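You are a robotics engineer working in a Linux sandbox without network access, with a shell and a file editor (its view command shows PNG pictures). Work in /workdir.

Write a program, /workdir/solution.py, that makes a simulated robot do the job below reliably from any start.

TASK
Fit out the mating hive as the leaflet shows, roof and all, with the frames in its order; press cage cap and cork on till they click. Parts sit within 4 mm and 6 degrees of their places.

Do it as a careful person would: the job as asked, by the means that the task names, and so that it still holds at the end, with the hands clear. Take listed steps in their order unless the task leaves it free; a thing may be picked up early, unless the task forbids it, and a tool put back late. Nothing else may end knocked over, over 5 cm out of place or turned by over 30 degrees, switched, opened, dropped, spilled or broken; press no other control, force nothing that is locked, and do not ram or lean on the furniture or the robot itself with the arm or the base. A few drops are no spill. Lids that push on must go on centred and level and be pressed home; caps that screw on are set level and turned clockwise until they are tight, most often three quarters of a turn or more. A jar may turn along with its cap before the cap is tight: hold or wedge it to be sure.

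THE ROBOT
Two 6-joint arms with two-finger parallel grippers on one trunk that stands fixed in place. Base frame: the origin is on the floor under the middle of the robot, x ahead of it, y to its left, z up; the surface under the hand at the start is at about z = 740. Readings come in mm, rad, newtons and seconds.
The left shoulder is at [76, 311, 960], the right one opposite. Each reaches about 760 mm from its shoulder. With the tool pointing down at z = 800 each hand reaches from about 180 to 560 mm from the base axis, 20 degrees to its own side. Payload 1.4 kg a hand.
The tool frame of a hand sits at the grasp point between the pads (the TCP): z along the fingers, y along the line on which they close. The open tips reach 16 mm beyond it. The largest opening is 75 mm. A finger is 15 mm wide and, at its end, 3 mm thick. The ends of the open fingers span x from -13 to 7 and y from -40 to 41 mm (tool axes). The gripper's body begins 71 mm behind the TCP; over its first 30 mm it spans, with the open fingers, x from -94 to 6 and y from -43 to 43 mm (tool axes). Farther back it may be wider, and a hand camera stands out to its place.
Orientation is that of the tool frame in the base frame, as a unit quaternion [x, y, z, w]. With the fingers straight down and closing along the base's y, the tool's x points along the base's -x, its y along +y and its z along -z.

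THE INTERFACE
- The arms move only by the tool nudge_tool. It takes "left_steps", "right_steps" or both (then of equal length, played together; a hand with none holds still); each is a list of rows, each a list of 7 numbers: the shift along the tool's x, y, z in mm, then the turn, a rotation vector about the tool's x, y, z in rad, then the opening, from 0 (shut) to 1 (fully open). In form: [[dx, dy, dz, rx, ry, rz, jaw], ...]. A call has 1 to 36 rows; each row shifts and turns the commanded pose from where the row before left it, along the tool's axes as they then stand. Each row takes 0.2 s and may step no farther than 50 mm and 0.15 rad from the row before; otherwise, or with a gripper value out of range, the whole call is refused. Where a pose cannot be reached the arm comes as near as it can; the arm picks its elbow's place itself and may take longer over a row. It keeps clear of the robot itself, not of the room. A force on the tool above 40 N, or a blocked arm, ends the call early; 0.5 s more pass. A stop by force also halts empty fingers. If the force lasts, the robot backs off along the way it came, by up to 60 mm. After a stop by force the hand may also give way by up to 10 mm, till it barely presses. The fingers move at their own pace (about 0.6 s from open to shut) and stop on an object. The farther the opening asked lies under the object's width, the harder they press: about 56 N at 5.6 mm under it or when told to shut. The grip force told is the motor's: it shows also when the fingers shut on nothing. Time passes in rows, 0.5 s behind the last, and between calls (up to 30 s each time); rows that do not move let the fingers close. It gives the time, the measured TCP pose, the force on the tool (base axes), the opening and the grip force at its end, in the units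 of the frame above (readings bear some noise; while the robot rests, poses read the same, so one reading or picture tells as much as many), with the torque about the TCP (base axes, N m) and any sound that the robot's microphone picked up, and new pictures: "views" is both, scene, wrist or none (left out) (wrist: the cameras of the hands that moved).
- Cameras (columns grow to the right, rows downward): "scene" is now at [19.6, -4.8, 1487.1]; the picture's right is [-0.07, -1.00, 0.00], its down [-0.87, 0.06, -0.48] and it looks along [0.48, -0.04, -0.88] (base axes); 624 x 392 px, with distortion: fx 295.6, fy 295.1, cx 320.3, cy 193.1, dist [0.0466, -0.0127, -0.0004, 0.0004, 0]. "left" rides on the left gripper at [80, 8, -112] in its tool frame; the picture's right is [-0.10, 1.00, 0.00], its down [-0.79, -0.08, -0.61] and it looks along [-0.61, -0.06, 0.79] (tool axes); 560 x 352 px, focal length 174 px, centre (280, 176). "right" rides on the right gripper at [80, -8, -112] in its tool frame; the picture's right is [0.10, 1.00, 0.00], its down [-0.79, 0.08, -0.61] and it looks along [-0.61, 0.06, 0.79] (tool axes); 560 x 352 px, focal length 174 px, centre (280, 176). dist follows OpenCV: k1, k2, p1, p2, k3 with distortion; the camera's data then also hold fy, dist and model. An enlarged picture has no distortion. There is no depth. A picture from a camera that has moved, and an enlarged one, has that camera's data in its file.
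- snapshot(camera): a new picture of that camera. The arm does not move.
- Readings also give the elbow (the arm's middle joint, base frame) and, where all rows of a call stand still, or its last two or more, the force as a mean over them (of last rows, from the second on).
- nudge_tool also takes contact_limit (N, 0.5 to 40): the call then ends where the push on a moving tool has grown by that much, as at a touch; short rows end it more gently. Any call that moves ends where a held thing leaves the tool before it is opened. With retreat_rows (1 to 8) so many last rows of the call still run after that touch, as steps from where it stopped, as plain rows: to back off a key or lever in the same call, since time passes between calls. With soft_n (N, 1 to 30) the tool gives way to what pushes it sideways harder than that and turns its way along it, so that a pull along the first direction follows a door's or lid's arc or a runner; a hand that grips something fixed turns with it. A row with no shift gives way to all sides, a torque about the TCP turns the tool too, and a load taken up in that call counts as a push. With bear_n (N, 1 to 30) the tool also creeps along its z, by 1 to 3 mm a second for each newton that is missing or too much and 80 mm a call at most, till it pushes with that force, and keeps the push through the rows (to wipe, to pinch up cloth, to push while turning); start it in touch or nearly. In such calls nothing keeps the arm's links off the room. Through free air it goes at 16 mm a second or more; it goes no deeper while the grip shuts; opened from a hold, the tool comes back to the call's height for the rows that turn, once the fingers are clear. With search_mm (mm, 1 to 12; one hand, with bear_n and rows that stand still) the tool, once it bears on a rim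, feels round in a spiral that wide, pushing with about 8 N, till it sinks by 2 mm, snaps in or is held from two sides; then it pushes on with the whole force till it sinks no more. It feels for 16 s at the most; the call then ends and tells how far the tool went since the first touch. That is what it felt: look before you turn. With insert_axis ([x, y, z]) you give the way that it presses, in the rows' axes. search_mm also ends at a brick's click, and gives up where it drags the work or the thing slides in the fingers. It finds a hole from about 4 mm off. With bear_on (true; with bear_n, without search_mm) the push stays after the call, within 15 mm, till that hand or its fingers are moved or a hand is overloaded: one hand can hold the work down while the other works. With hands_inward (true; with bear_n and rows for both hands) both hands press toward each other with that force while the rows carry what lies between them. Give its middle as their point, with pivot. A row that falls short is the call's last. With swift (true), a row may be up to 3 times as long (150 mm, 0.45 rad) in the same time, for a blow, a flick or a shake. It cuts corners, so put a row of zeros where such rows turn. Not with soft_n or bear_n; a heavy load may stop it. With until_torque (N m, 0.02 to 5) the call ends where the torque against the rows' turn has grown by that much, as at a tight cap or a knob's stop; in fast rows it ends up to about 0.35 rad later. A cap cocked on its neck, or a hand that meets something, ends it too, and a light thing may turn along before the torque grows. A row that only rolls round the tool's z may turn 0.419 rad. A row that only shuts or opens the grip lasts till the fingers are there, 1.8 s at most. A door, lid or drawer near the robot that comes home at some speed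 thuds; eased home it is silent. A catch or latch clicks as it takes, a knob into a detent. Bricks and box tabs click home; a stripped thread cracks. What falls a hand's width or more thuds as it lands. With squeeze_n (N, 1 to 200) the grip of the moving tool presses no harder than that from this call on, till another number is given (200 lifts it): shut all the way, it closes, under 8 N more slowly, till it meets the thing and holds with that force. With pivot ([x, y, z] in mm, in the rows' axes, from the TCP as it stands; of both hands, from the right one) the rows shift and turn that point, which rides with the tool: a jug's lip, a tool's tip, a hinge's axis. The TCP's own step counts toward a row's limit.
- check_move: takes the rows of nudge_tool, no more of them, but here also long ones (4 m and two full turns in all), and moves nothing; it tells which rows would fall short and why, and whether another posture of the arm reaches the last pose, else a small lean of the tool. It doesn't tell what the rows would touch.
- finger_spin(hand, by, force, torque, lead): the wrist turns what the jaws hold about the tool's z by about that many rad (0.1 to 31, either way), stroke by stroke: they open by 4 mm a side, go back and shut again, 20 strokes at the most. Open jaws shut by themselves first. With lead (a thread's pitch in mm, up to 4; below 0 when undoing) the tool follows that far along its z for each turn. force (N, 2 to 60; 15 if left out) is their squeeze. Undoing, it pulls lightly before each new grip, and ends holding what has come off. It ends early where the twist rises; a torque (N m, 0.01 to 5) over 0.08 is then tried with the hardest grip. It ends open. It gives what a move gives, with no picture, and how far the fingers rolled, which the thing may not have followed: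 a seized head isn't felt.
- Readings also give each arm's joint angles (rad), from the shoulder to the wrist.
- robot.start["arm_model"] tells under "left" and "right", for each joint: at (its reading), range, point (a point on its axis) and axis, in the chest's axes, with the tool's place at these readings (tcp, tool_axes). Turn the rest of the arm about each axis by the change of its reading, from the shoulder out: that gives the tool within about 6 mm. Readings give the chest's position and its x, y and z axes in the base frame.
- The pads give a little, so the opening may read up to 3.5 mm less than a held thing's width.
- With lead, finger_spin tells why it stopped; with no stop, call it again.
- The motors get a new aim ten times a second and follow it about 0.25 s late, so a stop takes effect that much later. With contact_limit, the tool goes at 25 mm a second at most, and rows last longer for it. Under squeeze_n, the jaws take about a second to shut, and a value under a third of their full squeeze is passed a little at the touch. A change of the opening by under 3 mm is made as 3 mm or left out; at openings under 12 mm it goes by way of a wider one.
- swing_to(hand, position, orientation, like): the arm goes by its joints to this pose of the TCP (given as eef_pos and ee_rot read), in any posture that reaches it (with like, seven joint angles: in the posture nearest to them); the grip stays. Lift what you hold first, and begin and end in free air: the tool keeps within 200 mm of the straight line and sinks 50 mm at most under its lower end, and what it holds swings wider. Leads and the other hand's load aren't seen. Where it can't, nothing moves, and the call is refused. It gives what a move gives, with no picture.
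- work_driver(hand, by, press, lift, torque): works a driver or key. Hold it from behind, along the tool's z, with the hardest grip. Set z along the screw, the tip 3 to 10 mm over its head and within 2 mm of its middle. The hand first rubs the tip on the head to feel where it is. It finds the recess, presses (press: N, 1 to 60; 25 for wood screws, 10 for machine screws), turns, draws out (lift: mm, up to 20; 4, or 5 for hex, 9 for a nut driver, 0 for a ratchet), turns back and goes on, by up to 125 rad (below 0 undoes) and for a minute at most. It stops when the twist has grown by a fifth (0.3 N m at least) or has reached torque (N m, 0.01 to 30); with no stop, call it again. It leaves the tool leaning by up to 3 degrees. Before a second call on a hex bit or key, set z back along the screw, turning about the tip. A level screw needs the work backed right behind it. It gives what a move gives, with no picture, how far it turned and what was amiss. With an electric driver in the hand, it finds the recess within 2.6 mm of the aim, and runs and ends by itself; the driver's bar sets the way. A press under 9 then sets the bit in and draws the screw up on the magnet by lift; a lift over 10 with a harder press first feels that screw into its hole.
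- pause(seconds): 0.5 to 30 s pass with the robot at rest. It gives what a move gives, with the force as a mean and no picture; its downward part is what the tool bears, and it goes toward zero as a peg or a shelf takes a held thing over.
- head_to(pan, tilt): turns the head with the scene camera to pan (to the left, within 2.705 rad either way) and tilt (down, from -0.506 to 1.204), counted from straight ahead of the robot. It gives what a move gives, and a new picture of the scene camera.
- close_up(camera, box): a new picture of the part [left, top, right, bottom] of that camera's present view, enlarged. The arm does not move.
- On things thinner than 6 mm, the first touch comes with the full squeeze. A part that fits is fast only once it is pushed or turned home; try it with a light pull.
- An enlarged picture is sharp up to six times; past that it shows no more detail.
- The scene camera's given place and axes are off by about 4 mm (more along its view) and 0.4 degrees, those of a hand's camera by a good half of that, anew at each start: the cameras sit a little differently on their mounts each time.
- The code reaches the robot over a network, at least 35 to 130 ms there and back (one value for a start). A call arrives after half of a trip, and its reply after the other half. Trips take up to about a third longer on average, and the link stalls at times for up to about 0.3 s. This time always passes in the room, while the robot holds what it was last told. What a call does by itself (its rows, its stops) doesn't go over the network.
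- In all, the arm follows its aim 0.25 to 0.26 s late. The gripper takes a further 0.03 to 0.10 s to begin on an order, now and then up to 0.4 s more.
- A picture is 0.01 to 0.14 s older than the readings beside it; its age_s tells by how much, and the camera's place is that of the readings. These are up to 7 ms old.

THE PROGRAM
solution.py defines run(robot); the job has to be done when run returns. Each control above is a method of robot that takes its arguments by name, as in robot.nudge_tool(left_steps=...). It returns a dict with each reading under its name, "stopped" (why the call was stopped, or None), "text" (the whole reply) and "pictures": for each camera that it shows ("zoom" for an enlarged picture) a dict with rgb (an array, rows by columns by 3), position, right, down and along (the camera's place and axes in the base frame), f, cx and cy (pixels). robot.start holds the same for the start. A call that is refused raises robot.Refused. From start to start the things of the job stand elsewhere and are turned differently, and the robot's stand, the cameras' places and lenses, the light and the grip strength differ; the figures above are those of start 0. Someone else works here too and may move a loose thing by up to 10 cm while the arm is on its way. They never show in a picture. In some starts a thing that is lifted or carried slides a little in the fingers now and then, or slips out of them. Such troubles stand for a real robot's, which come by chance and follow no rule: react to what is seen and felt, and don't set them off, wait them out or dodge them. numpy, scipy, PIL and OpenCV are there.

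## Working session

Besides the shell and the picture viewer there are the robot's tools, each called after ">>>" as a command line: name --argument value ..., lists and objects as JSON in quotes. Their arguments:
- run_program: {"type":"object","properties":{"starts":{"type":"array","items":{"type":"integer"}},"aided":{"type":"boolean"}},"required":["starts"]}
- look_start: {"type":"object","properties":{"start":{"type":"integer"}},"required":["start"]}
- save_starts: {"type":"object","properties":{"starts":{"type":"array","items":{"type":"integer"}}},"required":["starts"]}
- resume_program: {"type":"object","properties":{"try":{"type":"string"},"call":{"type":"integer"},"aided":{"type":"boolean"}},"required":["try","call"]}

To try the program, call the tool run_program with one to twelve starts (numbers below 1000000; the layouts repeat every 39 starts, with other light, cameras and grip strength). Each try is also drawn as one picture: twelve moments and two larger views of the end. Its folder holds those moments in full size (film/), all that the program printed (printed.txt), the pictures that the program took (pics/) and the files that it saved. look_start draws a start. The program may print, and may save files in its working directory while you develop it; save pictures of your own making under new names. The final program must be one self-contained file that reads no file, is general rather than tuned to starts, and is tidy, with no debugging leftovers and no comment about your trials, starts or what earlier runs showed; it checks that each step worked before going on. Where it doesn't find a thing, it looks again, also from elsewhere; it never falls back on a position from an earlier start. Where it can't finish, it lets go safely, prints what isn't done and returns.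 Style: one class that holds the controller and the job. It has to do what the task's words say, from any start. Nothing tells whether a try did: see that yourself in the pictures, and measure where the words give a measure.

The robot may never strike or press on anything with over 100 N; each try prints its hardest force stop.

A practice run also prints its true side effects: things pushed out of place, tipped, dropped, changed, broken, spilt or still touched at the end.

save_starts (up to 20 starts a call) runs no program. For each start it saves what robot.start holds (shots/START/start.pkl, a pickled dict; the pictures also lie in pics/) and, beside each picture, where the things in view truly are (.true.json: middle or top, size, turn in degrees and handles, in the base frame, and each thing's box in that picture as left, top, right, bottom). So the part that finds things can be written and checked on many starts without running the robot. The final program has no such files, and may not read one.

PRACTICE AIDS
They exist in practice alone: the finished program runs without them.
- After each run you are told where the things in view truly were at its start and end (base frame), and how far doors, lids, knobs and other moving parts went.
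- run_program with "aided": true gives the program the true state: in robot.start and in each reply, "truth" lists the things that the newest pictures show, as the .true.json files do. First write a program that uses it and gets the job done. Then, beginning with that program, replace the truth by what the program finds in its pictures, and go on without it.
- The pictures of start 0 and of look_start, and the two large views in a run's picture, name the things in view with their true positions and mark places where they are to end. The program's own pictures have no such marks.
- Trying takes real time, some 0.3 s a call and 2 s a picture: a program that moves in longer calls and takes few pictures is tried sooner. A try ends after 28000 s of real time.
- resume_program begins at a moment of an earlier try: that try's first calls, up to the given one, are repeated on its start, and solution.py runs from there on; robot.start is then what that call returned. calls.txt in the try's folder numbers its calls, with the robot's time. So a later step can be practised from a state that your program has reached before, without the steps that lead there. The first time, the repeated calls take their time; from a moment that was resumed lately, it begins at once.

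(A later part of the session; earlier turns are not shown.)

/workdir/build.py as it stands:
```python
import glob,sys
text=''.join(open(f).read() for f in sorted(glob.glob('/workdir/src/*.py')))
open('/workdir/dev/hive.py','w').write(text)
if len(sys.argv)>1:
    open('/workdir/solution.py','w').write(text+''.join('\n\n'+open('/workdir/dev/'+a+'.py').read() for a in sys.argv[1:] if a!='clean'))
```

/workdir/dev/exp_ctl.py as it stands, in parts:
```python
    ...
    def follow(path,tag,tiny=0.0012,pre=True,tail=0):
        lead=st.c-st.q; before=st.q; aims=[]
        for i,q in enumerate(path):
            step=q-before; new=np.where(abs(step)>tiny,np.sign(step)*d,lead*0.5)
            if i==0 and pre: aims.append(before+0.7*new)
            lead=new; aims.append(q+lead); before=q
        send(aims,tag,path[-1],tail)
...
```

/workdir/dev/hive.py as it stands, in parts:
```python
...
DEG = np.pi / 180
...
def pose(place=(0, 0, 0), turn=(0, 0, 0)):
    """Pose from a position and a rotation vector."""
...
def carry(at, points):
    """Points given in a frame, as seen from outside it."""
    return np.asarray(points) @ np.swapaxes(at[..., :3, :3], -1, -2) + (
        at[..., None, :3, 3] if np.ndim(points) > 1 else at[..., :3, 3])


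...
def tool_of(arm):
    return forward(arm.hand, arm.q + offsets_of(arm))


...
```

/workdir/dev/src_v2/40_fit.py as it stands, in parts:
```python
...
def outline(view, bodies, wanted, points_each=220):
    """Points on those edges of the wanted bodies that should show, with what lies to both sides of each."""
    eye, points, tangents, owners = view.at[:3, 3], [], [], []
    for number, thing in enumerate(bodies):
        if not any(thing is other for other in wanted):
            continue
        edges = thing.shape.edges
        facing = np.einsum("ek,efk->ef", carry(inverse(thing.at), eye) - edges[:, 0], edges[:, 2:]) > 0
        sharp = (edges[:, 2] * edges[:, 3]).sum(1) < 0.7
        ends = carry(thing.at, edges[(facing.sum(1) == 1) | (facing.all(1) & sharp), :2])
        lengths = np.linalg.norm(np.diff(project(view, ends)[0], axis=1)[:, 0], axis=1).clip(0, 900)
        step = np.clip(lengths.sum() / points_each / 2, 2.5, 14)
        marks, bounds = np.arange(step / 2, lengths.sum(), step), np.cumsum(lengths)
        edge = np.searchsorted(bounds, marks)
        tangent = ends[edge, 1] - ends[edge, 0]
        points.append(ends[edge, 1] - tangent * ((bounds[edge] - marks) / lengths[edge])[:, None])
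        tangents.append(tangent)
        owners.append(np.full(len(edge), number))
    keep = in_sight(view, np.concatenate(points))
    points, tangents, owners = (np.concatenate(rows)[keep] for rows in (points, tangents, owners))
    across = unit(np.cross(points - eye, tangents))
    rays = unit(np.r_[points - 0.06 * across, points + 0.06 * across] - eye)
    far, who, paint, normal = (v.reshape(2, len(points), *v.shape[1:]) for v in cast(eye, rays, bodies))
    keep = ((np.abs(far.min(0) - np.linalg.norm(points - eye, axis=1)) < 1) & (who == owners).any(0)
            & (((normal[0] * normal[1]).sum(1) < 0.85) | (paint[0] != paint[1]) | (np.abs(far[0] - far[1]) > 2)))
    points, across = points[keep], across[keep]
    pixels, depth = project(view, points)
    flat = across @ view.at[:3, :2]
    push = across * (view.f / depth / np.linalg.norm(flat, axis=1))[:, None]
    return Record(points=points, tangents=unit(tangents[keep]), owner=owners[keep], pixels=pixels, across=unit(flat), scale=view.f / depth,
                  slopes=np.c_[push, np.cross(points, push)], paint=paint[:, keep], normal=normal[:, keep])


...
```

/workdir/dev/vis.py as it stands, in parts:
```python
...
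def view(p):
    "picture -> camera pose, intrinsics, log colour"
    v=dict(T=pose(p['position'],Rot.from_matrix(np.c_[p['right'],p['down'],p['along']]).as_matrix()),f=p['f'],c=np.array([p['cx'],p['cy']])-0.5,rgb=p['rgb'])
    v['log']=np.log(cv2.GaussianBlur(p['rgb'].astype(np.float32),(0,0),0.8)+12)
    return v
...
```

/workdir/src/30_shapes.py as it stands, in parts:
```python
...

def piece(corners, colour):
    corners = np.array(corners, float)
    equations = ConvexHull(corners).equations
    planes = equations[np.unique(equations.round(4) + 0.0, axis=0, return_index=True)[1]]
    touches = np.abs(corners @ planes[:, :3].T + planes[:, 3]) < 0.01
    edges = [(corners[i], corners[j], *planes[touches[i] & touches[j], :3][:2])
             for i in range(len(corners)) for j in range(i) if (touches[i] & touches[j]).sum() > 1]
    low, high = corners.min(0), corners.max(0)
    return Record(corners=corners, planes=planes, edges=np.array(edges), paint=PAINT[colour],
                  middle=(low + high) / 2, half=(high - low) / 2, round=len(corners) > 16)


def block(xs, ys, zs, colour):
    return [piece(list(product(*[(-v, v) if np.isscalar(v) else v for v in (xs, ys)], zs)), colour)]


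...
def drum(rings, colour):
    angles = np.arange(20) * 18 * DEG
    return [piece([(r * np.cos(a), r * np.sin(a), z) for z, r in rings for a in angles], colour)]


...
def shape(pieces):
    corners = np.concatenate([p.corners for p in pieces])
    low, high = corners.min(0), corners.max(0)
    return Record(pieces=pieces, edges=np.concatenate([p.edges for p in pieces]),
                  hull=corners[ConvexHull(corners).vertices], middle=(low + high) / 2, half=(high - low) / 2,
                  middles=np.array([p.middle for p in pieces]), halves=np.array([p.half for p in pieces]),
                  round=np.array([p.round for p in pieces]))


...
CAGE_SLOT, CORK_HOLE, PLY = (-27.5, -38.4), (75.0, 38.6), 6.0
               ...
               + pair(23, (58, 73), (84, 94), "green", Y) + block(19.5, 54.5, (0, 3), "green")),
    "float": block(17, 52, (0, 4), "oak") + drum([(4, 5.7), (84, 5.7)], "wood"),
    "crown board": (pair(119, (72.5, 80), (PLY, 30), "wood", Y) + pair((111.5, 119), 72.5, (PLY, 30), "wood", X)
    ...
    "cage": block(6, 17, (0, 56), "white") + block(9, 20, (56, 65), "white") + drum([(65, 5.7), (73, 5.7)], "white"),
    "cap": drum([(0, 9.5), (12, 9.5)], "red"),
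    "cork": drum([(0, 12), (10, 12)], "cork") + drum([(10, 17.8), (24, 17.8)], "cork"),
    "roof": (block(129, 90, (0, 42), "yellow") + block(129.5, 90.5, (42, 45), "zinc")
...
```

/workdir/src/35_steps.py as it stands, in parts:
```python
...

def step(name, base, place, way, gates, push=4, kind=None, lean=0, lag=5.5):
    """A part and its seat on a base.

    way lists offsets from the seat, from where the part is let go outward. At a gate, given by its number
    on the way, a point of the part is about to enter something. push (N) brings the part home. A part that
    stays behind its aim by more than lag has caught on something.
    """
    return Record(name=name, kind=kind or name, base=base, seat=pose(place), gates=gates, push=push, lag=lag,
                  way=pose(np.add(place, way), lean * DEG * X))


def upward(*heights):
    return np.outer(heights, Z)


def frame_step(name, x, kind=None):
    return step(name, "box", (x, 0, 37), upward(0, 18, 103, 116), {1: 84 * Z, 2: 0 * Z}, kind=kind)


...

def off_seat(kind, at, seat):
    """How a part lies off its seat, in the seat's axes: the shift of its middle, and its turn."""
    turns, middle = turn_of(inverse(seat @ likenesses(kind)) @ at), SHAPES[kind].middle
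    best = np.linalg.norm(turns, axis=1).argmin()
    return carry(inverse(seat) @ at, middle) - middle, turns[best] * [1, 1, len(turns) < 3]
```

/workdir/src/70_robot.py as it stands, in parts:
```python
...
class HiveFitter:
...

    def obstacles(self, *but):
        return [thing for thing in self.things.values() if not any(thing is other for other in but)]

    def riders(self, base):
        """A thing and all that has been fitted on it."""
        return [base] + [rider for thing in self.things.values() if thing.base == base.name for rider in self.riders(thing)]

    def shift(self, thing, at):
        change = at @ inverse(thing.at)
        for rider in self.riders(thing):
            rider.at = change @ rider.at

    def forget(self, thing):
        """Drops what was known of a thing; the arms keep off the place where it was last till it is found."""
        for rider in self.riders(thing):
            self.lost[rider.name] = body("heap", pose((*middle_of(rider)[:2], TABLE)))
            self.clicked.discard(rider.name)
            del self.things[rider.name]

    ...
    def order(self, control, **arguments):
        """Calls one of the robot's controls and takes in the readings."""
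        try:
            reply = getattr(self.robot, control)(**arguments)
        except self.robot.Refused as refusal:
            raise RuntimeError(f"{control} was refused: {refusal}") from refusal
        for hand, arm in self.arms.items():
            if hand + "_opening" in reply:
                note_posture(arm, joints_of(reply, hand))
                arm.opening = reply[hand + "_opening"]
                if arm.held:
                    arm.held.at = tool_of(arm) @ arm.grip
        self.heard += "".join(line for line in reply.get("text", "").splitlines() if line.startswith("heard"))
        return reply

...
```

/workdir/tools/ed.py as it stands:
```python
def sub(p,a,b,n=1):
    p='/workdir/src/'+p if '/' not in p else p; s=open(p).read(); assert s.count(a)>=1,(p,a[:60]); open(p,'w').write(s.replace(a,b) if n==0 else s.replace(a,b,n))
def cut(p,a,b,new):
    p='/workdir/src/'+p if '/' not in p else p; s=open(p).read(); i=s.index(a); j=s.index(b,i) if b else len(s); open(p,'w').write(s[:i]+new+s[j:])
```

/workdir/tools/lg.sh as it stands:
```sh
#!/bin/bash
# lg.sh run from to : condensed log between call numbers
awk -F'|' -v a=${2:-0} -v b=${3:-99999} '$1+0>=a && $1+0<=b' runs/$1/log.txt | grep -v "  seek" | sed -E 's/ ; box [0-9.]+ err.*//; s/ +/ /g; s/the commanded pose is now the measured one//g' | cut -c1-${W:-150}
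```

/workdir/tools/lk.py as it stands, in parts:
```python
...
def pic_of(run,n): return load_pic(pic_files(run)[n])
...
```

View /tmp/m.png

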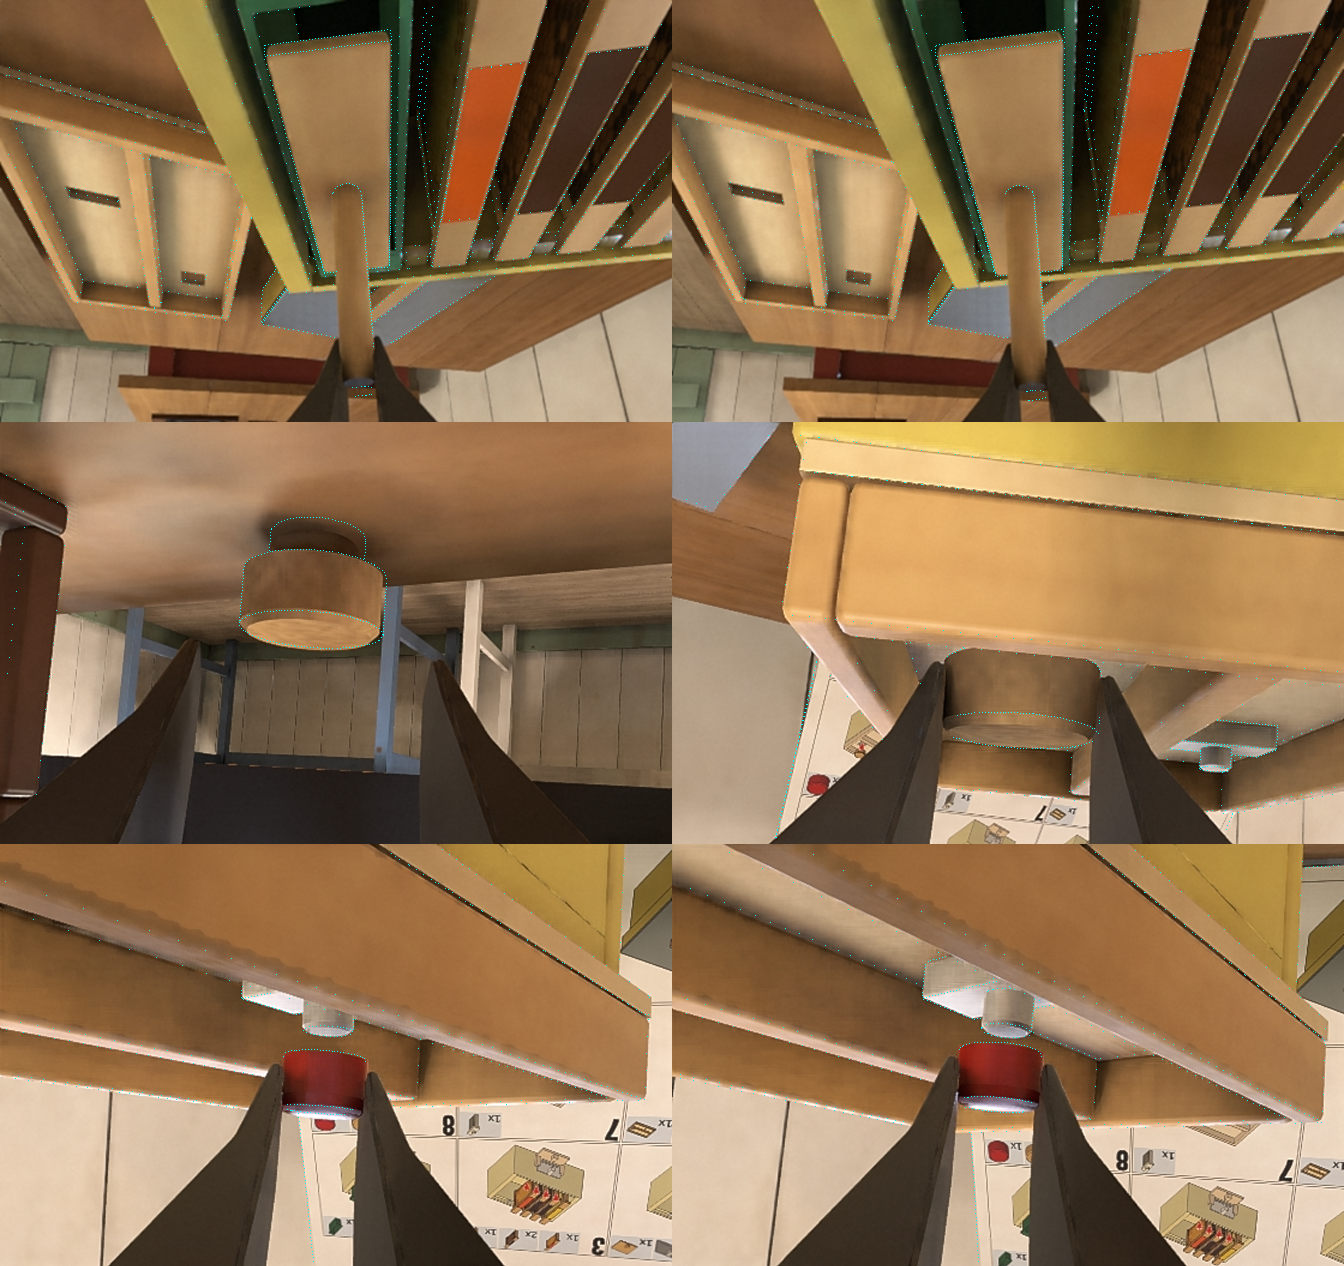

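```bash
cd /workdir/tools && cp -r ../src ../dev/src_v3 && python3 - <<'E'
from ed import *
sub('40_fit.py','''    eye, points, tangents, owners = view.at[:3, 3], [], [], []''','''    eye, points, tangents, bulges, owners = view.at[:3, 3], [], [], [], []''')
sub('40_fit.py','''        sharp = (edges[:, 2] * edges[:, 3]).sum(1) < 0.7
        ends = carry(thing.at, edges[(facing.sum(1) == 1) | (facing.all(1) & sharp), :2])
''','''        sharp = (edges[:, 2] * edges[:, 3]).sum(1) < 0.8
        shown = (facing.sum(1) == 1) | (facing.all(1) & sharp)
        ends = carry(thing.at, edges[shown, :2])
''')
sub('40_fit.py','''        tangents.append(tangent)
''','''        tangents.append(tangent)
        bulges.append(np.c_[edges[shown, 2:].sum(1) @ thing.at[:3, :3].T, thing.shape.roundings[shown]][edge])
''')
sub('40_fit.py','''    points, tangents, owners = (np.concatenate(rows)[keep] for rows in (points, tangents, owners))''','''    points, tangents, bulges, owners = (np.concatenate(rows)[keep] for rows in (points, tangents, bulges, owners))''')
sub('40_fit.py','''    points, across = points[keep], across[keep]
''','''    bulge = (bulges[:, :3] * across).sum(1)
    inset = bulges[:, 3] * np.where(np.abs(bulge) > 1, bulge - np.sign(bulge), 0.29 * bulge)
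    points, across = (points - inset[:, None] * across)[keep], across[keep]
''')
sub('30_shapes.py','''                  middle=(low + high) / 2, half=(high - low) / 2, round=len(corners) > 16)''','''                  middle=(low + high) / 2, half=(high - low) / 2, round=len(corners) > 16,
                  rounding=min(RMAX, RSHARE * (high - low).min()) * (len(corners) == 8))''')
sub('30_shapes.py','''                  round=np.array([p.round for p in pieces]))''','''                  round=np.array([p.round for p in pieces]),
                  roundings=np.concatenate([np.full(len(p.edges), p.rounding) for p in pieces]))''')
sub('30_shapes.py','''def piece(''','''import os
RMAX, RSHARE = float(os.environ.get("RMAX", 0)), float(os.environ.get("RSHARE", 0.2))
FB, FR, CC, CH, KC, KH = (float(os.environ.get(k, v)) for k, v in dict(FB=4, FR=5.7, CC=2, CH=2, KC=0.01, KH=0.5).items())


def piece(''')
sub('30_shapes.py','''block(17, 52, (0, 4), "oak") + drum([(4, 5.7), (84, 5.7)], "wood")''','''block(17, 52, (0, FB), "oak") + drum([(FB, FR), (84, FR)], "wood")''')
sub('30_shapes.py','''drum([(0, 9.5), (12, 9.5)], "red")''','''drum([(0, 9.5), (12 - KH, 9.5), (12, 9.5 - KC)], "red")''')
sub('30_shapes.py','''drum([(0, 12), (10, 12)], "cork") + drum([(10, 17.8), (24, 17.8)], "cork")''','''drum([(0, 12), (8, 12)], "cork") + drum([(8, 17.9), (24 - CH, 17.9), (24, 17.9 - CC)], "cork")''')
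E
cd /workdir && python3 build.py && cd tools && export OMP_NUM_THREADS=1 && R="026_start25 026_start20 026_start29 026_start19"
(for fb in 6 8 10; do echo FB $fb; FB=$fb python3 rp.py float $R; done; for c in "1.5 2" "2 2" "2 3" ; do set -- $c; echo CC $1 $2; CC=$1 CH=$2 python3 rp.py cork $R; done) > /tmp/a.txt 2>&1 &
(for r in 0 1.2 2 3; do echo RMAX $r; RMAX=$r python3 rp.py cage,guard,crown,landing $R; done) > /tmp/b.txt 2>&1; wait; cat /tmp/a.txt /tmp/b.txt
```

```text
FB 6
('026_start25', 'float') 4 mean [ 0.2 -1.2  2.   0.9] rms xy 1.3 z 2.0 tilt 1.2 sup [0.61 0.73]
('026_start20', 'float') 4 mean [-0.2  0.7  1.6  0.6] rms xy 0.9 z 1.8 tilt 0.9 sup [0.66 0.66]
('026_start29', 'float') 4 mean [ 0.1 -0.7  1.5  0.3] rms xy 0.9 z 1.8 tilt 0.8 sup [0.65 0.68]
FB 8
('026_start25', 'float') 4 mean [-0.2 -0.7  0.5  0.4] rms xy 1.1 z 0.9 tilt 1.2 sup [0.61 0.73]
('026_start20', 'float') 4 mean [-0.3  0.9  1.1 -0. ] rms xy 2.7 z 1.5 tilt 0.3 sup [0.62 0.65]
('026_start29', 'float') 4 mean [ 0.3 -1.   0.1  0.9] rms xy 1.3 z 1.4 tilt 1.2 sup [0.65 0.68]
FB 10
('026_start25', 'float') 4 mean [-0.2 -0.7  0.3  1.7] rms xy 1.1 z 2.7 tilt 2.0 sup [0.6  0.73]
('026_start20', 'float') 4 mean [ 0.2 -0.2  0.   0.7] rms xy 1.9 z 0.9 tilt 1.3 sup [0.6  0.65]
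('026_start29', 'float') 4 mean [ 0.1 -0.8 -0.5  1.1] rms xy 1.0 z 1.4 tilt 1.8 sup [0.63 0.68]
CC 1.5 2
('026_start25', 'cork') 3 mean [-1.8 -0.7  1.3  1.4] rms xy 2.0 z 1.3 tilt 1.6 sup [0.5  0.58]
('026_start20', 'cork') 25 mean [-6.3 -3.8  0.6 -0.1] rms xy 7.9 z 1.3 tilt 2.3 sup [0.42 0.56]
CC 2 2
('026_start25', 'cork') 3 mean [-2.  -0.9  1.8  0.1] rms xy 2.3 z 1.9 tilt 0.5 sup [0.53 0.58]
('026_start20', 'cork') 25 mean [-6.7 -4.1  1.5 -0.2] rms xy 8.8 z 2.3 tilt 2.3 sup [0.37 0.56]
CC 2 3
('026_start25', 'cork') 3 mean [-2.1 -0.9  1.9  0.1] rms xy 2.3 z 1.9 tilt 0.5 sup [0.51 0.58]
('026_start20', 'cork') 25 mean [-6.9 -4.   1.  -0.1] rms xy 8.8 z 1.8 tilt 2.7 sup [0.44 0.56]
RMAX 0
('026_start25', 'landing board') 5 mean [-1.4  1.7 -1.   0. ] rms xy 2.6 z 1.0 tilt 0.2 sup [0.64 0.51]
('026_start25', 'guard') 4 mean [-0.7  1.   0.9 -0.2] rms xy 1.3 z 1.0 tilt 0.4 sup [0.54 0.51]
('026_start25', 'crown board') 4 mean [ 0.3 -0.1 -0.9 -0.1] rms xy 0.7 z 1.3 tilt 0.4 sup [0.62 0.57]
('026_start25', 'cage') 3 mean [-0.9  1.4  1.5  0.3] rms xy 2.3 z 1.6 tilt 0.6 sup [0.57 0.57]
('026_start20', 'landing board') 2 mean [-0.6  2.7 -0.8  0. ] rms xy 3.0 z 0.9 tilt 0.3 sup [0.58 0.5 ]
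('026_start20', 'guard') 4 mean [-1.3  1.1  3.   0.6] rms xy 2.0 z 3.3 tilt 0.9 sup [0.54 0.52]
('026_start20', 'crown board') 2 mean [ 0.4  0.6 -1.2 -0.2] rms xy 0.8 z 1.2 tilt 0.3 sup [0.6  0.58]
('026_start20', 'cage') 4 mean [-0.7 -0.5  1.4  0.6] rms xy 1.4 z 1.5 tilt 0.8 sup [0.55 0.59]
('026_start29', 'landing board') 2 mean [-1.2  2.  -0.4  0.2] rms xy 2.4 z 0.4 tilt 0.3 sup [0.47 0.46]
('026_start29', 'guard') 10 mean [-1.4  0.8  1.4 -0.1] rms xy 1.6 z 1.6 tilt 0.5 sup [0.59 0.52]
('026_start19', 'landing board') 9 mean [-0.6  2.7 -0.8  0.1] rms xy 3.0 z 0.9 tilt 0.4 sup [0.66 0.5 ]
('026_start19', 'guard') 4 mean [3.6 0.8 7.8 6.3] rms xy 4.5 z 7.8 tilt 7.1 sup [0.53 0.45]
RMAX 1.2
('026_start25', 'landing board') 5 mean [-1.9  3.1 -0.6 -0. ] rms xy 3.8 z 0.6 tilt 0.2 sup [0.62 0.5 ]
('026_start25', 'guard') 4 mean [-1.6  0.6  1.2 -0. ] rms xy 2.1 z 1.4 tilt 0.6 sup [0.5  0.49]
('026_start25', 'crown board') 4 mean [ 0.2  0.  -0.9 -0.1] rms xy 0.6 z 1.2 tilt 0.4 sup [0.64 0.57]
('026_start25', 'cage') 3 mean [-1.   1.6  0.8  0.8] rms xy 2.5 z 1.0 tilt 1.3 sup [0.55 0.58]
('026_start20', 'landing board') 2 mean [-1.2  3.7 -0.3  0. ] rms xy 4.0 z 0.6 tilt 0.3 sup [0.55 0.49]
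('026_start20', 'guard') 4 mean [-1.2  0.7  0.9 -0.1] rms xy 1.7 z 1.0 tilt 0.3 sup [0.53 0.5 ]
('026_start20', 'crown board') 2 mean [ 0.6  0.6 -1.2 -0.1] rms xy 0.9 z 1.4 tilt 0.3 sup [0.61 0.56]
('026_start20', 'cage') 4 mean [-1.3  1.4  1.4  1.4] rms xy 2.7 z 1.6 tilt 1.6 sup [0.54 0.59]
('026_start29', 'landing board') 2 mean [-1.3  3.2  0.1  0.2] rms xy 3.5 z 0.2 tilt 0.3 sup [0.46 0.45]
('026_start29', 'guard') 10 mean [-2.   0.5  1.6  0.2] rms xy 2.2 z 1.7 tilt 0.6 sup [0.57 0.51]
('026_start19', 'landing board') 9 mean [-0.9  3.9 -0.4  0.1] rms xy 4.2 z 0.5 tilt 0.4 sup [0.63 0.49]
('026_start19', 'guard') 4 mean [2.5 0.5 8.1 6.6] rms xy 3.8 z 8.3 tilt 7.3 sup [0.52 0.44]
RMAX 2
('026_start25', 'landing board') 5 mean [-2.2  4.1 -0.2 -0.1] rms xy 4.7 z 0.4 tilt 0.3 sup [0.59 0.49]
('026_start25', 'guard') 4 mean [-1.5  0.4  0.8  0. ] rms xy 1.8 z 0.9 tilt 0.6 sup [0.51 0.49]
('026_start25', 'crown board') 4 mean [ 0.3  0.1 -1.  -0.1] rms xy 0.7 z 1.2 tilt 0.4 sup [0.63 0.56]
('026_start25', 'cage') 3 mean [-1.3  2.5  0.8  1.2] rms xy 3.4 z 0.9 tilt 1.5 sup [0.54 0.57]
('026_start20', 'landing board') 2 mean [-1.5  4.4 -0.1  0. ] rms xy 4.7 z 0.6 tilt 0.3 sup [0.54 0.47]
('026_start20', 'guard') 4 mean [-1.3  0.2  1.   0.7] rms xy 1.6 z 1.1 tilt 1.4 sup [0.52 0.5 ]
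('026_start20', 'crown board') 2 mean [ 0.8  0.7 -1.2 -0.1] rms xy 1.2 z 1.4 tilt 0.3 sup [0.61 0.56]
('026_start20', 'cage') 4 mean [-1.7  2.4  1.6  1.8] rms xy 3.6 z 1.7 tilt 2.0 sup [0.52 0.57]
('026_start29', 'landing board') 2 mean [-1.6  3.7  0.2  0.2] rms xy 4.1 z 0.2 tilt 0.4 sup [0.44 0.45]
('026_start29', 'guard') 10 mean [-2.3  0.4  1.8  0.3] rms xy 2.4 z 2.0 tilt 0.6 sup [0.57 0.5 ]
('026_start19', 'landing board') 9 mean [-1.1  4.9 -0.1  0.2] rms xy 5.1 z 0.3 tilt 0.4 sup [0.6  0.48]
('026_start19', 'guard') 4 mean [2.3 0.4 8.2 6.6] rms xy 3.6 z 8.3 tilt 7.3 sup [0.52 0.42]
RMAX 3
('026_start25', 'landing board') 5 mean [-1.9  4.3 -0.2 -0.1] rms xy 4.7 z 0.4 tilt 0.3 sup [0.59 0.47]
('026_start25', 'guard') 4 mean [-1.6  0.3  0.8  0.1] rms xy 2.1 z 0.9 tilt 0.6 sup [0.51 0.49]
('026_start25', 'crown board') 4 mean [ 0.5  0.1 -1.1 -0.1] rms xy 0.7 z 1.2 tilt 0.4 sup [0.63 0.56]
('026_start25', 'cage') 3 mean [-1.5  2.5  0.8  1.2] rms xy 3.4 z 0.9 tilt 1.5 sup [0.54 0.57]
('026_start20', 'landing board') 2 mean [-1.3  4.2  0.   0.1] rms xy 4.4 z 0.6 tilt 0.4 sup [0.53 0.47]
('026_start20', 'guard') 4 mean [-1.3  0.2  1.   0.7] rms xy 1.7 z 1.1 tilt 1.3 sup [0.52 0.49]
('026_start20', 'crown board') 2 mean [ 1.   0.8 -1.4 -0.1] rms xy 1.4 z 1.7 tilt 0.3 sup [0.61 0.54]
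('026_start20', 'cage') 4 mean [-2.   2.8  1.6  2.1] rms xy 4.2 z 1.8 tilt 2.4 sup [0.52 0.57]
('026_start29', 'landing board') 2 mean [-1.4  3.4  0.4  0.2] rms xy 3.8 z 0.4 tilt 0.4 sup [0.44 0.46]
('026_start29', 'guard') 10 mean [-2.5  0.5  2.2  0.3] rms xy 2.7 z 2.6 tilt 0.6 sup [0.57 0.48]
('026_start19', 'landing board') 9 mean [-0.9  5.2  0.1  0.1] rms xy 5.4 z 0.4 tilt 0.4 sup [0.61 0.47]
('026_start19', 'guard') 4 mean [2.2 0.4 8.3 6.7] rms xy 3.5 z 8.4 tilt 7.4 sup [0.52 0.42]
```

```bash
cd /workdir/tools && cp ../dev/src_v3/40_fit.py ../src/40_fit.py && cd .. && python3 build.py && cd tools && export OMP_NUM_THREADS=1 && R="026_start25 026_start20"
(for c in "1.6 2.4" "1.2 2" "0.01 0.5" ; do set -- $c; echo CC $1 $2; CC=$1 CH=$2 python3 rp.py cork $R; done) > /tmp/a.txt 2>&1 &
(for c in "0.01 0.5" "0.6 0.9" "1 1.5" "1.5 2.2" ; do set -- $c; echo KC $1 $2; KC=$1 KH=$2 python3 rp.py cap $R; done) > /tmp/b.txt 2>&1; wait; cat /tmp/a.txt /tmp/b.txt
python3 - <<'E'
from lk import *
ims=[]
for run,n,box in (('026_start25',814,(220,70,330,190)),('026_start25',837,(220,100,330,230)),('026_start20',835,(220,100,330,240)),('026_start20',579,(180,60,340,200))):
    p=pic_of(run,n)['rgb'][box[1]:box[3],box[0]:box[2]]; ims.append(cv2.resize(p,None,fx=420/p.shape[0],fy=420/p.shape[0],interpolation=cv2.INTER_CUBIC))
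cv2.imwrite('/tmp/m.png',np.hstack([i[:420] for i in ims])[...,::-1])
E
```

```text
CC 1.6 2.4
('026_start25', 'cork') 3 mean [-1.8 -0.8  1.4  1.1] rms xy 2.1 z 1.4 tilt 1.3 sup [0.5  0.58]
('026_start20', 'cork') 25 mean [-6.8 -4.1  1.5  0.4] rms xy 8.7 z 3.6 tilt 2.5 sup [0.43 0.56]
CC 1.2 2
('026_start25', 'cork') 3 mean [-0.5  0.2 -0.5  2.6] rms xy 1.4 z 1.4 tilt 2.9 sup [0.55 0.58]
('026_start20', 'cork') 25 mean [-6.2 -3.7  0.7  0.3] rms xy 7.8 z 1.3 tilt 1.9 sup [0.43 0.56]
CC 0.01 0.5
('026_start25', 'cork') 3 mean [-0.2  0.6 -1.7  0.4] rms xy 1.2 z 1.9 tilt 0.5 sup [0.6  0.58]
('026_start20', 'cork') 25 mean [-7.5 -4.3  1.5  0.8] rms xy 10.1 z 3.3 tilt 3.0 sup [0.48 0.56]
KC 0.01 0.5
('026_start25', 'cap') 8 mean [ 1.7 -0.5 -1.  -0.6] rms xy 3.0 z 1.4 tilt 2.5 sup [0.67 0.37]
('026_start20', 'cap') 16 mean [ 3.6 -1.1 -1.4  0.6] rms xy 4.0 z 1.7 tilt 2.1 sup [0.67 0.58]
KC 0.6 0.9
('026_start25', 'cap') 8 mean [ 1.4 -0.4 -0.8  0.3] rms xy 2.6 z 1.1 tilt 3.1 sup [0.56 0.37]
('026_start20', 'cap') 16 mean [ 5.9 -1.7 -2.   0.3] rms xy 6.3 z 2.2 tilt 2.1 sup [0.66 0.58]
KC 1 1.5
('026_start25', 'cap') 8 mean [ 1.1 -0.7 -0.5 -0.1] rms xy 2.2 z 0.7 tilt 2.9 sup [0.57 0.37]
('026_start20', 'cap') 16 mean [ 6.  -1.8 -2.   0.5] rms xy 6.4 z 2.2 tilt 2.3 sup [0.65 0.58]
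KC 1.5 2.2
('026_start25', 'cap') 8 mean [ 1.  -0.8 -0.4 -0. ] rms xy 2.3 z 0.6 tilt 1.9 sup [0.56 0.37]
('026_start20', 'cap') 16 mean [ 6.2 -1.8 -2.1  0.6] rms xy 6.7 z 2.3 tilt 2.5 sup [0.64 0.58]
```

View /tmp/m.png

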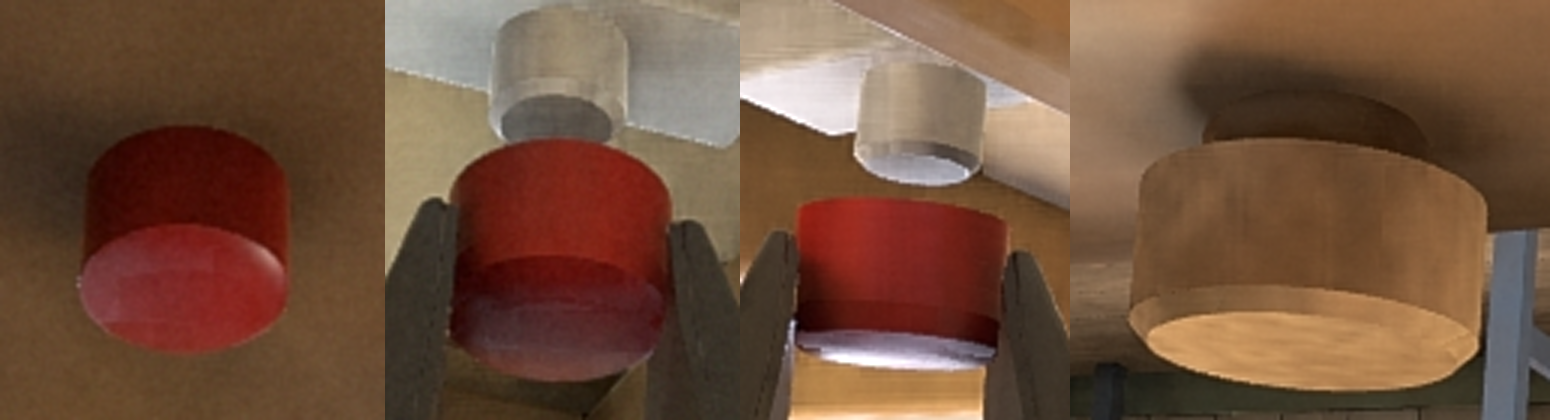

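```bash
cd /workdir/tools && cp ../dev/src_v3/30_shapes.py ../src/30_shapes.py && python3 - <<'E'
from ed import *
sub('30_shapes.py','''block(17, 52, (0, 4), "oak") + drum([(4, 5.7), (84, 5.7)], "wood")''','''block(17, 52, (0, 7.5), "oak") + drum([(7.5, 5.7), (84, 5.7)], "wood")''')
sub('30_shapes.py','''drum([(0, 12), (10, 12)], "cork") + drum([(10, 17.8), (24, 17.8)], "cork")''','''drum([(0, 12), (8, 12)], "cork") + drum([(8, 17.9), (22, 17.9), (24, 16.6)], "cork")''')

# steps
cut('35_steps.py','def step(','def upward','''def step(name, base, place, way, gates, push=4, kind=None, lean=0, lag=4.5, play=4.5, guide=None):
    """A part and its seat on a base.

    way lists offsets from the seat, from where the part is let go outward. At a gate, given by its number
    on the way, a point of the part is about to enter something: the base, or first a guide. push (N) brings
    the part home. A part that stays behind its aim by more than lag has caught on something. It may seem to
    sit beside its seat by play, which is small for the parts that nothing holds in place.
    """
    return Record(name=name, kind=kind or name, base=base, seat=pose(place), gates=gates, push=push, lag=lag,
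                  way=pose(np.add(place, way), lean * DEG * X), play=play, guide=guide)


''')
cut('35_steps.py','def frame_step','def off_seat','''def frame_step(name, x, **options):
    return step(name, "box", (x, 0, 37), upward(0, 18, 103, 116), {1: 84 * Z, 2: 0 * Z}, **options)


CLICKING_PUSH = 33
STEPS = [
    step("landing board", "box", (0, -80.5, 6.4), [(0, 0, 0), (0, -44, 0), (0, -56, 4), (0, -60, 24)], {1: 39.5 * Y}, 5,
         play=2.6),
    # The fingers that pick the guard up leave it leaning in the mouth of its guides; its handle takes it home.
    step("guard", "box", (0, -81, 26), [(0, 1.7, 27), (0, 1.7, 42), (0, -10, 49), (0, -28, 57)], {1: 0 * Z}, 10,
         lean=14, lag=9),
    frame_step("foundation frame", -80.2),
    frame_step("brood frame", -45.8),
    frame_step("second brood frame", -9.3, kind="brood frame"),
    frame_step("honey frame", 25.1),
    frame_step("feeder", 75, play=3),
    step("float", "feeder", (0, 0, 3.5), upward(9, 98, 112), {1: 0 * Z}, 0),
    step("crown board", "box", (0, 0, 135), upward(0, 6, 25), {1: 0 * Z}, 0, play=2.4),
    step("cage", "crown board", (*CAGE_SLOT, PLY - 56), upward(8, 63, 96), {1: 0 * Z}),
    step("cork", "crown board", (*CORK_HOLE, PLY - 8), upward(0, 15, 48), {1: 0 * Z}, CLICKING_PUSH, lag=9),
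    step("cap", "cage", (0, 0, 65), upward(0, 15, 40), {1: 0 * Z}, CLICKING_PUSH, lag=9),
    step("roof", "box", (0, 0, 127), upward(0, 15, 45, 60), {1: 0 * Z, 2: 0 * Z}, guide="crown board")]
SEATS = {part.name: part for part in STEPS}


''')
E
grep -n "lag" ../src/*.py | grep -v 35_steps; W=170 ./lg.sh 2>/dev/null; cd ..; W=170 tools/lg.sh 026_start20 584 680 | grep -E "feed|press"; W=170 tools/lg.sh 026_start20 745 870 | grep -E "feed|press"; for r in 25 29 19; do W=170 tools/lg.sh 026_start$r | grep -E "feed |press|PINCH" | cut -c1-75 | sed -E 's/ cost.*//' | tr '\n' ';' | sed -E 's/[0-9]+\|[0-9]+ //g; s/PINCH/\n/g' | cut -c1-420; done
```

```text
../src/40_fit.py:247:        total += weight * cv2.warpAffine(p["rgb"], warp, size, flags=cv2.INTER_CUBIC, borderMode=cv2.BORDER_REPLICATE)
../src/70_robot.py:90:        """Leads an arm along postures. loads gives the wrenches for tool poses in touch; in free air it learns its lag."""
../src/70_robot.py:99:            lag = (arm.aim - arm.q - arm.sag - senses * arm.slack) * (senses * (arm.q - start) > 0.03)
../src/70_robot.py:100:            arm.slack = (arm.slack + 0.1 * senses * lag).clip(0.5 * SLACK, 2 * SLACK)
../src/70_robot.py:101:            arm.sag = arm.sag + (0.5 if arm.held else 0.1) * lag
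../src/75_handle.py:50:    def feed(self, arm, at, point, lag=5.5):
../src/75_handle.py:58:            if (carry(target, point) - carry(tool_of(arm), point)) @ unit(way) > lag:
../src/75_handle.py:113:                if self.feed(arm, base.at @ (way[beyond] if beyond else pose(1.5 * inward) @ dither @ way[0]), point, part.lag):
606|947 feed False [7.9 4.5 12.4 1.2 -2.4 0.2] [-3 -2 8]
619|962 feed False [7.8 4.5 11.4 1.2 -2.1 -0.1] [0 -1 6]
628|972 feed False [7.8 3.5 10.8 1.1 -1.9 0.1] [-1 0 7]
646|991 feed False [6.7 4.9 10.6 0.8 -1.9 0.2] [0 -1 5]
666|1011 feed False [8 3.7 10.8 1.1 -2.2 -0.1] [-2 -1 7]
676|1023 feed False [7.8 3.9 10.7 1.1 -2.2 0] [-2 -1 7]
745|1126 feed True [-0.7 0.9 1 0.3 0.2 -0.2] [0 -1 3]
774|1170 feed True [0.1 0.4 3.5 0.1 0 0.1] [1 3 7]
778|1175 press [-1 0 -4.8 -0.3 0.6 -0.1] [-5 -3 22] heard: snap
815|1229 feed False [3.7 2.5 9.1 0.3 -1.4 -0.2] [7 10 3]
828|1242 feed False [3.2 1.3 8 0.4 -0.8 -0.3] [1 2 5]
837|1252 feed False [2.1 2.7 5.7 0.2 -0.8 0.1] [7 8 2]
846|1263 feed False [4.5 1.7 8.3 0.3 -1 -0.3] [5 9 4]
852|1269 feed False [1.6 0.7 8 -0.1 -1.1 -0.1] [5 11 3]
863|1280 feed True [2.2 2.2 3.3 0.1 -1 0.1] [1 1 3]
866|1284 press [-2.5 0 -8 -0.4 1.3 0.3] [-3 -4 16] heard: snap

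 box right;
 feeder left;feed True [1.3 1 4.4 0.1 -0.2 -0.1] [3 0 5];
 landing board left;feed False [-21.2 36.1 -6 1 1.2 0] [-7 8 5];feed True [-4.9 3.2 -1.9 0.8 1 -0.1] [-9 7 6];press [1.6 -2.4 2.6 -0.6 -0.6 -0.3] [-2 4 -1] ;
 landing board right;feed True [-4.2 0.8 0.2 -0.5 0.3 0.6] [5 11 1];press [1.6 -6.6 0.1 -1 0 -0.4] [-1 4 1] ;
 guard left;feed True [-2.2 1 4.1 0.3 0.1 0] [-1 1 4];
 foundation frame left;feed True [0.2 -1.3 2.6 -0.4 0.3 0.5] [-1 2 5];
 foundation frame left;feed True [-0.4 1.2 1.3 0.1 0.1 0.1] [0 0 3];feed True [0.1 -0.8 2.1 -0.1 -0.1 0] [1 0 2];press [0.4 1.2 -0.3 0.1 0 0] [-1 0 3] ;
 brood frame left;feed True [-3.6 -1.6 2.3 -0.2 0.5 0.2] [-1 -2 6];
 brood frame left;feed True [-2.5 1.5 -1.1 0.4 0.6 0] [-1 1 2];feed False [1.6 -2.6 6.3 -0.5 -0.5 -0.1] [0 0 3];feed False [0.4 -2.4 6.6 -0.6 -0.3 -0.2] [0 0 5];feed True [-1.4 0.2 1.9 0.1 0.1 -0.1] [1 0 2];press [-0.7 0.5 -1.1 0.1 0.2 0] [-1 1 3] ;
 brood frame left;feed True [1.5 -1.5 1.4 -0.3 -0.4 -0.1] [6 -4 6];press [-0.5 0.8 -1.8 0.3 0.2 0.1] [2 -2 5] ;
 second brood frame left;feed True [0.6 -0.5 3.2 -0.1 0.1 0] [-2 1 6];
 second brood frame left;feed True [-4.6 2.9 -5.6 0.9 1.3 0.3] [0 0 4];feed True [1.1 -1.3 2.3 -0.1 0 -0.3] [0 -1 3];press [-0.2 0.5 -0.8 0.1 0 0.1] [-2 2 4] ;
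 honey frame left;feed True [-1.8 -1.5 3.5 -0.1 0.1 0.1] [0 0 6];
 honey frame left;feed False [-1.6 -1.3 56.8 -0.7 0.1 0.3] [3 -2 6];feed False [-2 -0.9 50.7 -0.5 0.2 -0.5] [0 0 6];feed False [0.6 -4 49.2 -1 -0.6 -0.2] [0 0 6];feed False [-1.6 0.9 43.6 -0.1 -0.1 -0.2] [0 -1 4];feed False [-1 2.4 42.1 0 0.7 0.2] [0 0 6];feed True [-2.3 0.9 -1 0.4 0.7 -0.3] [1 -1 4];feed True [-2 0.6 1.1 0.2 0.4 -0.1] [1 -1 3];press [0.5 2 -1.6 0.2 0.3 0.1] [0 0 2] ;
 honey frame right;feed True [-0.6 0.5 1.1 0 -0.1 0] [-11 -6 0];press [-0.1 0 0.3 0.1 0.1 0.1] [4 3 6] ;
 feeder left;feed True [-4.6 3.4 -3.6 0.4 0.8 -0.1] [0 0 2];feed True [0.4 0.3 2 -0.3 -0.3 0] [-1 1 3];press [-0.8 1 -1.4 0.3 0.1 -0.1] [1 -1 3] ;
 float right;feed True [0.9 -0.2 -1.4 0.1 -0.1 -0.1] [0 1 4];
 float right;feed True [4.1 0.4 0.9 0.2 -0.6 -0.2] [8 5 0];press [0 0 0 0 0 0] [8 5 0] ;
 float right;feed True [1.5 1.9 -1.4 0.3 -0.2 0] [8 3 0];press [0 0 0 0 0 0] [8 3 0] ;
 float right;feed True [-0.9 0.8 -0.6 0.1 0.1 0.1] [6 2 0];press [0 0 0 0 0 0] [6 2 0] ;
 crown board right;feed True [2.6 1.8 2.6 0.1 -0.5 0.1] [1 0 3];press [0 0 0 0 0 0] [1 0 3] ;
 cage left;feed True [-0.7 2.2 1.4 0 0.1 0.2] [0 0 4];
 cork right;feed True [0.6 0.1 2.6 0.1 0.1 0] [0 -1 4];press [-0.1 -0.1 -4 0.2 0.3 -0.1] [1 0 18] heard: snap;
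 cap right;feed True [2.5 0.6 5.3 0.2 -0.6 0.2] [2 1 7];feed True [-0.4 -0.9 0.2 -0.2 -0.1 0.3] [1 0 4];
 cap left;feed True [1.6 -0.6 4.8 -0.4 -0.9 0.2] [2 0 3];press [-1.8 6.1 -10.8 1.4 1.3 0.5] [0 -1 17] heard: snap;
 roof right;feed False [2.2 0.4 40.7 0.1 -0.5 0] [9 6 7];feed False [4.2 -2 41.5 0 -1 -0.4] [10 6 8];feed False [1.6 0.7 38.9 0.3 -1.2 0.1] [6 4 7];feed False [2 -0.4 40.3 -0.1 -0.3 0.1] [9 4 6];feed False [1.6 0.4 41.6 0.1 -0.6 -0.2] [9 7 6];feed False [1.9 -0.1 41.5 -0.1 -0.5 0.1] [10 4 6];feed False [1.6 0.3 40.6 0 -0.4 0] [9 4 6];feed False [0.2 -1 8.8 0.1 -0.3 -0.1] [10 2 6];feed True [-0.7 0.2 -0.2 0.4 0.1 -0.1
 roof right;feed False [0.7 -1.7 40.4 0 -0.6 -0.1] [10 5 8];feed False [2.1 -0.6 39.8 0.3 -1.3 -0.2] [10 4 8];feed False [0.5 -1.1 10.4 0.1 -0.3 -0.1] [9 4 7];feed False [0.4 1.5 40.4 -0.2 -0.6 0] [9 4 7];feed True [-1.4 -2.6 2.2 -0.4 0.7 -0.2] [9 5 4];press [-0.2 0.9 -0.7 0 -0.1 0.1] [-4 0 2] ;

 float right;feed True [-1.4 0 4.5 0 0 0] [0 -1 5];
 box right;
 landing board left;feed False [0.9 1.5 8.4 0.2 -0.7 0] [-2 0 12];
 box right;
 cap right;feed True [2.2 -1.4 5 -0.5 -0.6 0.3] [-6 3 3];
 box right;
 box left;
 landing board left;feed True [-1.7 -0.3 3.9 0 0.2 0.1] [0 1 7];
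 landing board left;feed True [-0.3 0.5 -0.1 -0.2 -0.1 0] [-6 9 6];press [1.5 -1.6 2 -0.4 -0.4 0] [-1 4 -1] ;
 guard left;feed False [-1.6 0.6 12.5 0.1 0 -0.1] [-1 1 11];feed False [-1.9 2.4 13 0.2 0 -0.2] [-1 1 11];feed True [-1.8 2.5 5.3 0.3 0.2 0.2] [-2 3 7];
 foundation frame left;feed True [0.6 -1.8 0.9 -0.3 -0.1 0.2] [1 -1 3];feed False [5.3 -5.6 13.2 -1 -0.9 0.1] [2 -2 10];feed True [-0.4 -2.7 3.9 -0.3 0.2 -0.3] [0 -1 5];press [-0.4 0.4 -2.7 0.1 0.1 0] [-4 4 2] ;
 brood frame left;feed True [0.3 1.8 -1.3 0.4 0.1 0] [0 -1 3];feed False [0.5 0.1 9.9 -0.3 -0.3 0.1] [-1 1 7];feed False [0.7 -1.2 10.7 -0.5 -0.3 -0.2] [0 0 8];feed True [-0.7 0.6 1 0.3 0 0.1] [1 0 4];press [0.4 0.6 -0.4 -0.1 0.1 0] [1 0 3] ;
 second brood frame left;feed True [-1.3 2.1 0.8 0.2 0.1 0.1] [0 -1 2];feed False [0.3 1.4 14.6 0.1 -0.2 0] [3 -3 7];feed True [0.2 -2.5 3.9 -0.5 -0.3 -0.2] [0 -2 4];press [1.7 1.3 0 0 0 0.2] [1 -3 4] ;
 honey frame left;feed True [-2.9 2.8 -1.9 0.7 0.3 -0.3] [0 0 2];feed True [-0.2 -0.8 2.7 -0.1 0.1 -0.2] [0 -1 3];press [0.2 0.3 -0.5 0.1 -0.1 0.1] [-1 3 2] ;
 feeder left;feed False [-3.6 2.7 62.6 0.1 0.1 -0.2] [3 -4 11];feed True [-3.1 3.2 0.2 0.6 0.5 0.1] [1 0 4];feed False [1.1 2.8 10.1 0.1 0 0.4] [3 -4 9];feed False [-0.4 2.3 8.2 0.2 0.2 0.1] [2 -5 9];feed False [-1.7 2.9 12.7 0.2 0.2 0.1] [1 0 10];feed False [-1.9 -0.6 14.3 -0.3 -0.1 -0.1] [1 -1 9];feed True [-2.2 -0.7 0.6 -0.2 0 -0.2] [0 -3 4];press [-1.2 0 -0.7 0.1 0.1 -0.1] [0 0 2] ;
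 float right;feed True [-3.1 -0.5 -2.8 -0.2 0.4 0.2] [0 0 3];
 float right;feed True [0.5 -2.3 0.5 -0.5 -0.3 1.2] [-2 -4 7];press [0 0 0 0 0 0] [-2 -4 7] ;
 float right;

 box left;
 cork left;feed False [-0.7 -0.3 11.6 0.2 0.1 -0.1] [-4 -4 8];
 box right;
 feeder left;feed True [0.9 0.6 3.1 0 -0.1 0.2] [0 1 5];
 landing board left;feed True [4.6 -0.2 4.9 0.1 -1 -0.4] [2 -1 3];
 landing board left;feed False [-16.9 38.1 -5.6 0.8 0.9 0.7] [-6 6 6];feed False [-15.3 38.6 -4.7 0.7 0.7 0.9] [-6 6 4];feed True [-0.1 4.1 -2 0.3 0.3 0.5] [-6 6 5];press [1 -0.9 1.4 -0.3 -0.3 0] [-1 3 0] ;
 guard left;feed True [0.6 -0.8 4.4 0 -0.6 0] [-6 0 6];
 guard left;feed True [-5.2 5 -0.8 0.7 1.1 0.2] [0 2 3];
 guard left;
 cap right;feed True [-0.2 -0.3 1.3 0 0 -0.2] [0 -1 3];
 box right;
 guard left;
 guard left;
 guard left;
 guard left;
 guard left;
 guard left;
```

```bash
cd /workdir/tools && python3 - <<'E'
from ed import *
sub('35_steps.py','lag=4.5, play','lag=5.5, play')
sub('35_steps.py','''{1: 0 * Z}, CLICKING_PUSH, lag=9),
    step("cap"''','''{1: 0 * Z}, CLICKING_PUSH, lag=6.3),
    step("cap"''')
sub('35_steps.py','CLICKING_PUSH, lag=9)','CLICKING_PUSH, lag=6.3)')
sub('35_steps.py','CLICKING_PUSH = 33','CLICKING_PUSH = 31')
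sub('35_steps.py','''SEATS = {part.name: part for part in STEPS}
''','''SEATS = {part.name: part.seat for part in STEPS}
RECHECKS = {"float": STEPS[2:7], "cap": STEPS[8:9], "roof": STEPS[:2]}  # what is looked over again after a step
''')

# ---- robot
sub('70_robot.py','''                if arm.held:
                    arm.held.at = tool_of(arm) @ arm.grip
        self.heard''','''                self.follow(arm, arm.grip)
        self.heard''')
sub('70_robot.py','''    def forget(self, thing):''','''    def follow(self, arm, grip):
        if arm.held:
            self.shift(arm.held, tool_of(arm) @ grip)

    def forget(self, thing):''')
sub('70_robot.py','''    def obstacles(self, *but):
        return [thing for thing in self.things.values() if not any(thing is other for other in but)]
''','''    def obstacles(self, *but):
        """The known things but for some, and what has been fitted on those."""
        names = {rider.name for thing in but if thing for rider in self.riders(thing)}
        return [thing for thing in self.things.values() if thing.name not in names]
''')
E
cd .. && grep -n "obstacles(" src/7*.py | grep -v "obstacles()"
```

```text
src/70_robot.py:33:    def obstacles(self, *but):
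src/70_robot.py:130:        own, obstacles = hand_balls(arm.hand, max(arm.opening, arm.jaw)), [*self.obstacles(arm.held), *self.lost.values()]
src/72_look.py:44:        others = sorted((thing for thing in self.obstacles(*chief) if thing.kind != "leaflet"), key=distance)
src/72_look.py:126:        others, centre = self.obstacles(*self.riders(thing)), pose(middle_of(thing) * [1, 1, 0])
src/77_slide.py:6:        stroke = choose_stroke(thing.kind, route, self.obstacles(thing))
src/78_job.py:9:                for way in free_stops(thing.kind, rest, self.obstacles(thing), [*apron, *kept_clear], self.ground)]
src/78_job.py:13:        obstacles, upright = self.obstacles(thing, *ignored), thing.at[2, :3] @ rests_of(thing.kind)[0][2, :3] > 0.9
src/78_job.py:25:        grasps, obstacles = grasps_of(thing.kind), self.obstacles(thing, *ignored)
src/78_job.py:50:        near = [other for other in self.obstacles(thing, *staying) if not other.base and gaps(ends, [other], 240.0).min() < 240]
src/78_job.py:53:        planners = [self.plan] + [self.plan_shove] * (not self.can_lift(thing, self.obstacles(thing)))
src/78_job.py:115:            moves = choose_moves(grasps_of(part.kind), thing.at[None], [base.at @ way], list, self.obstacles(thing))
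```

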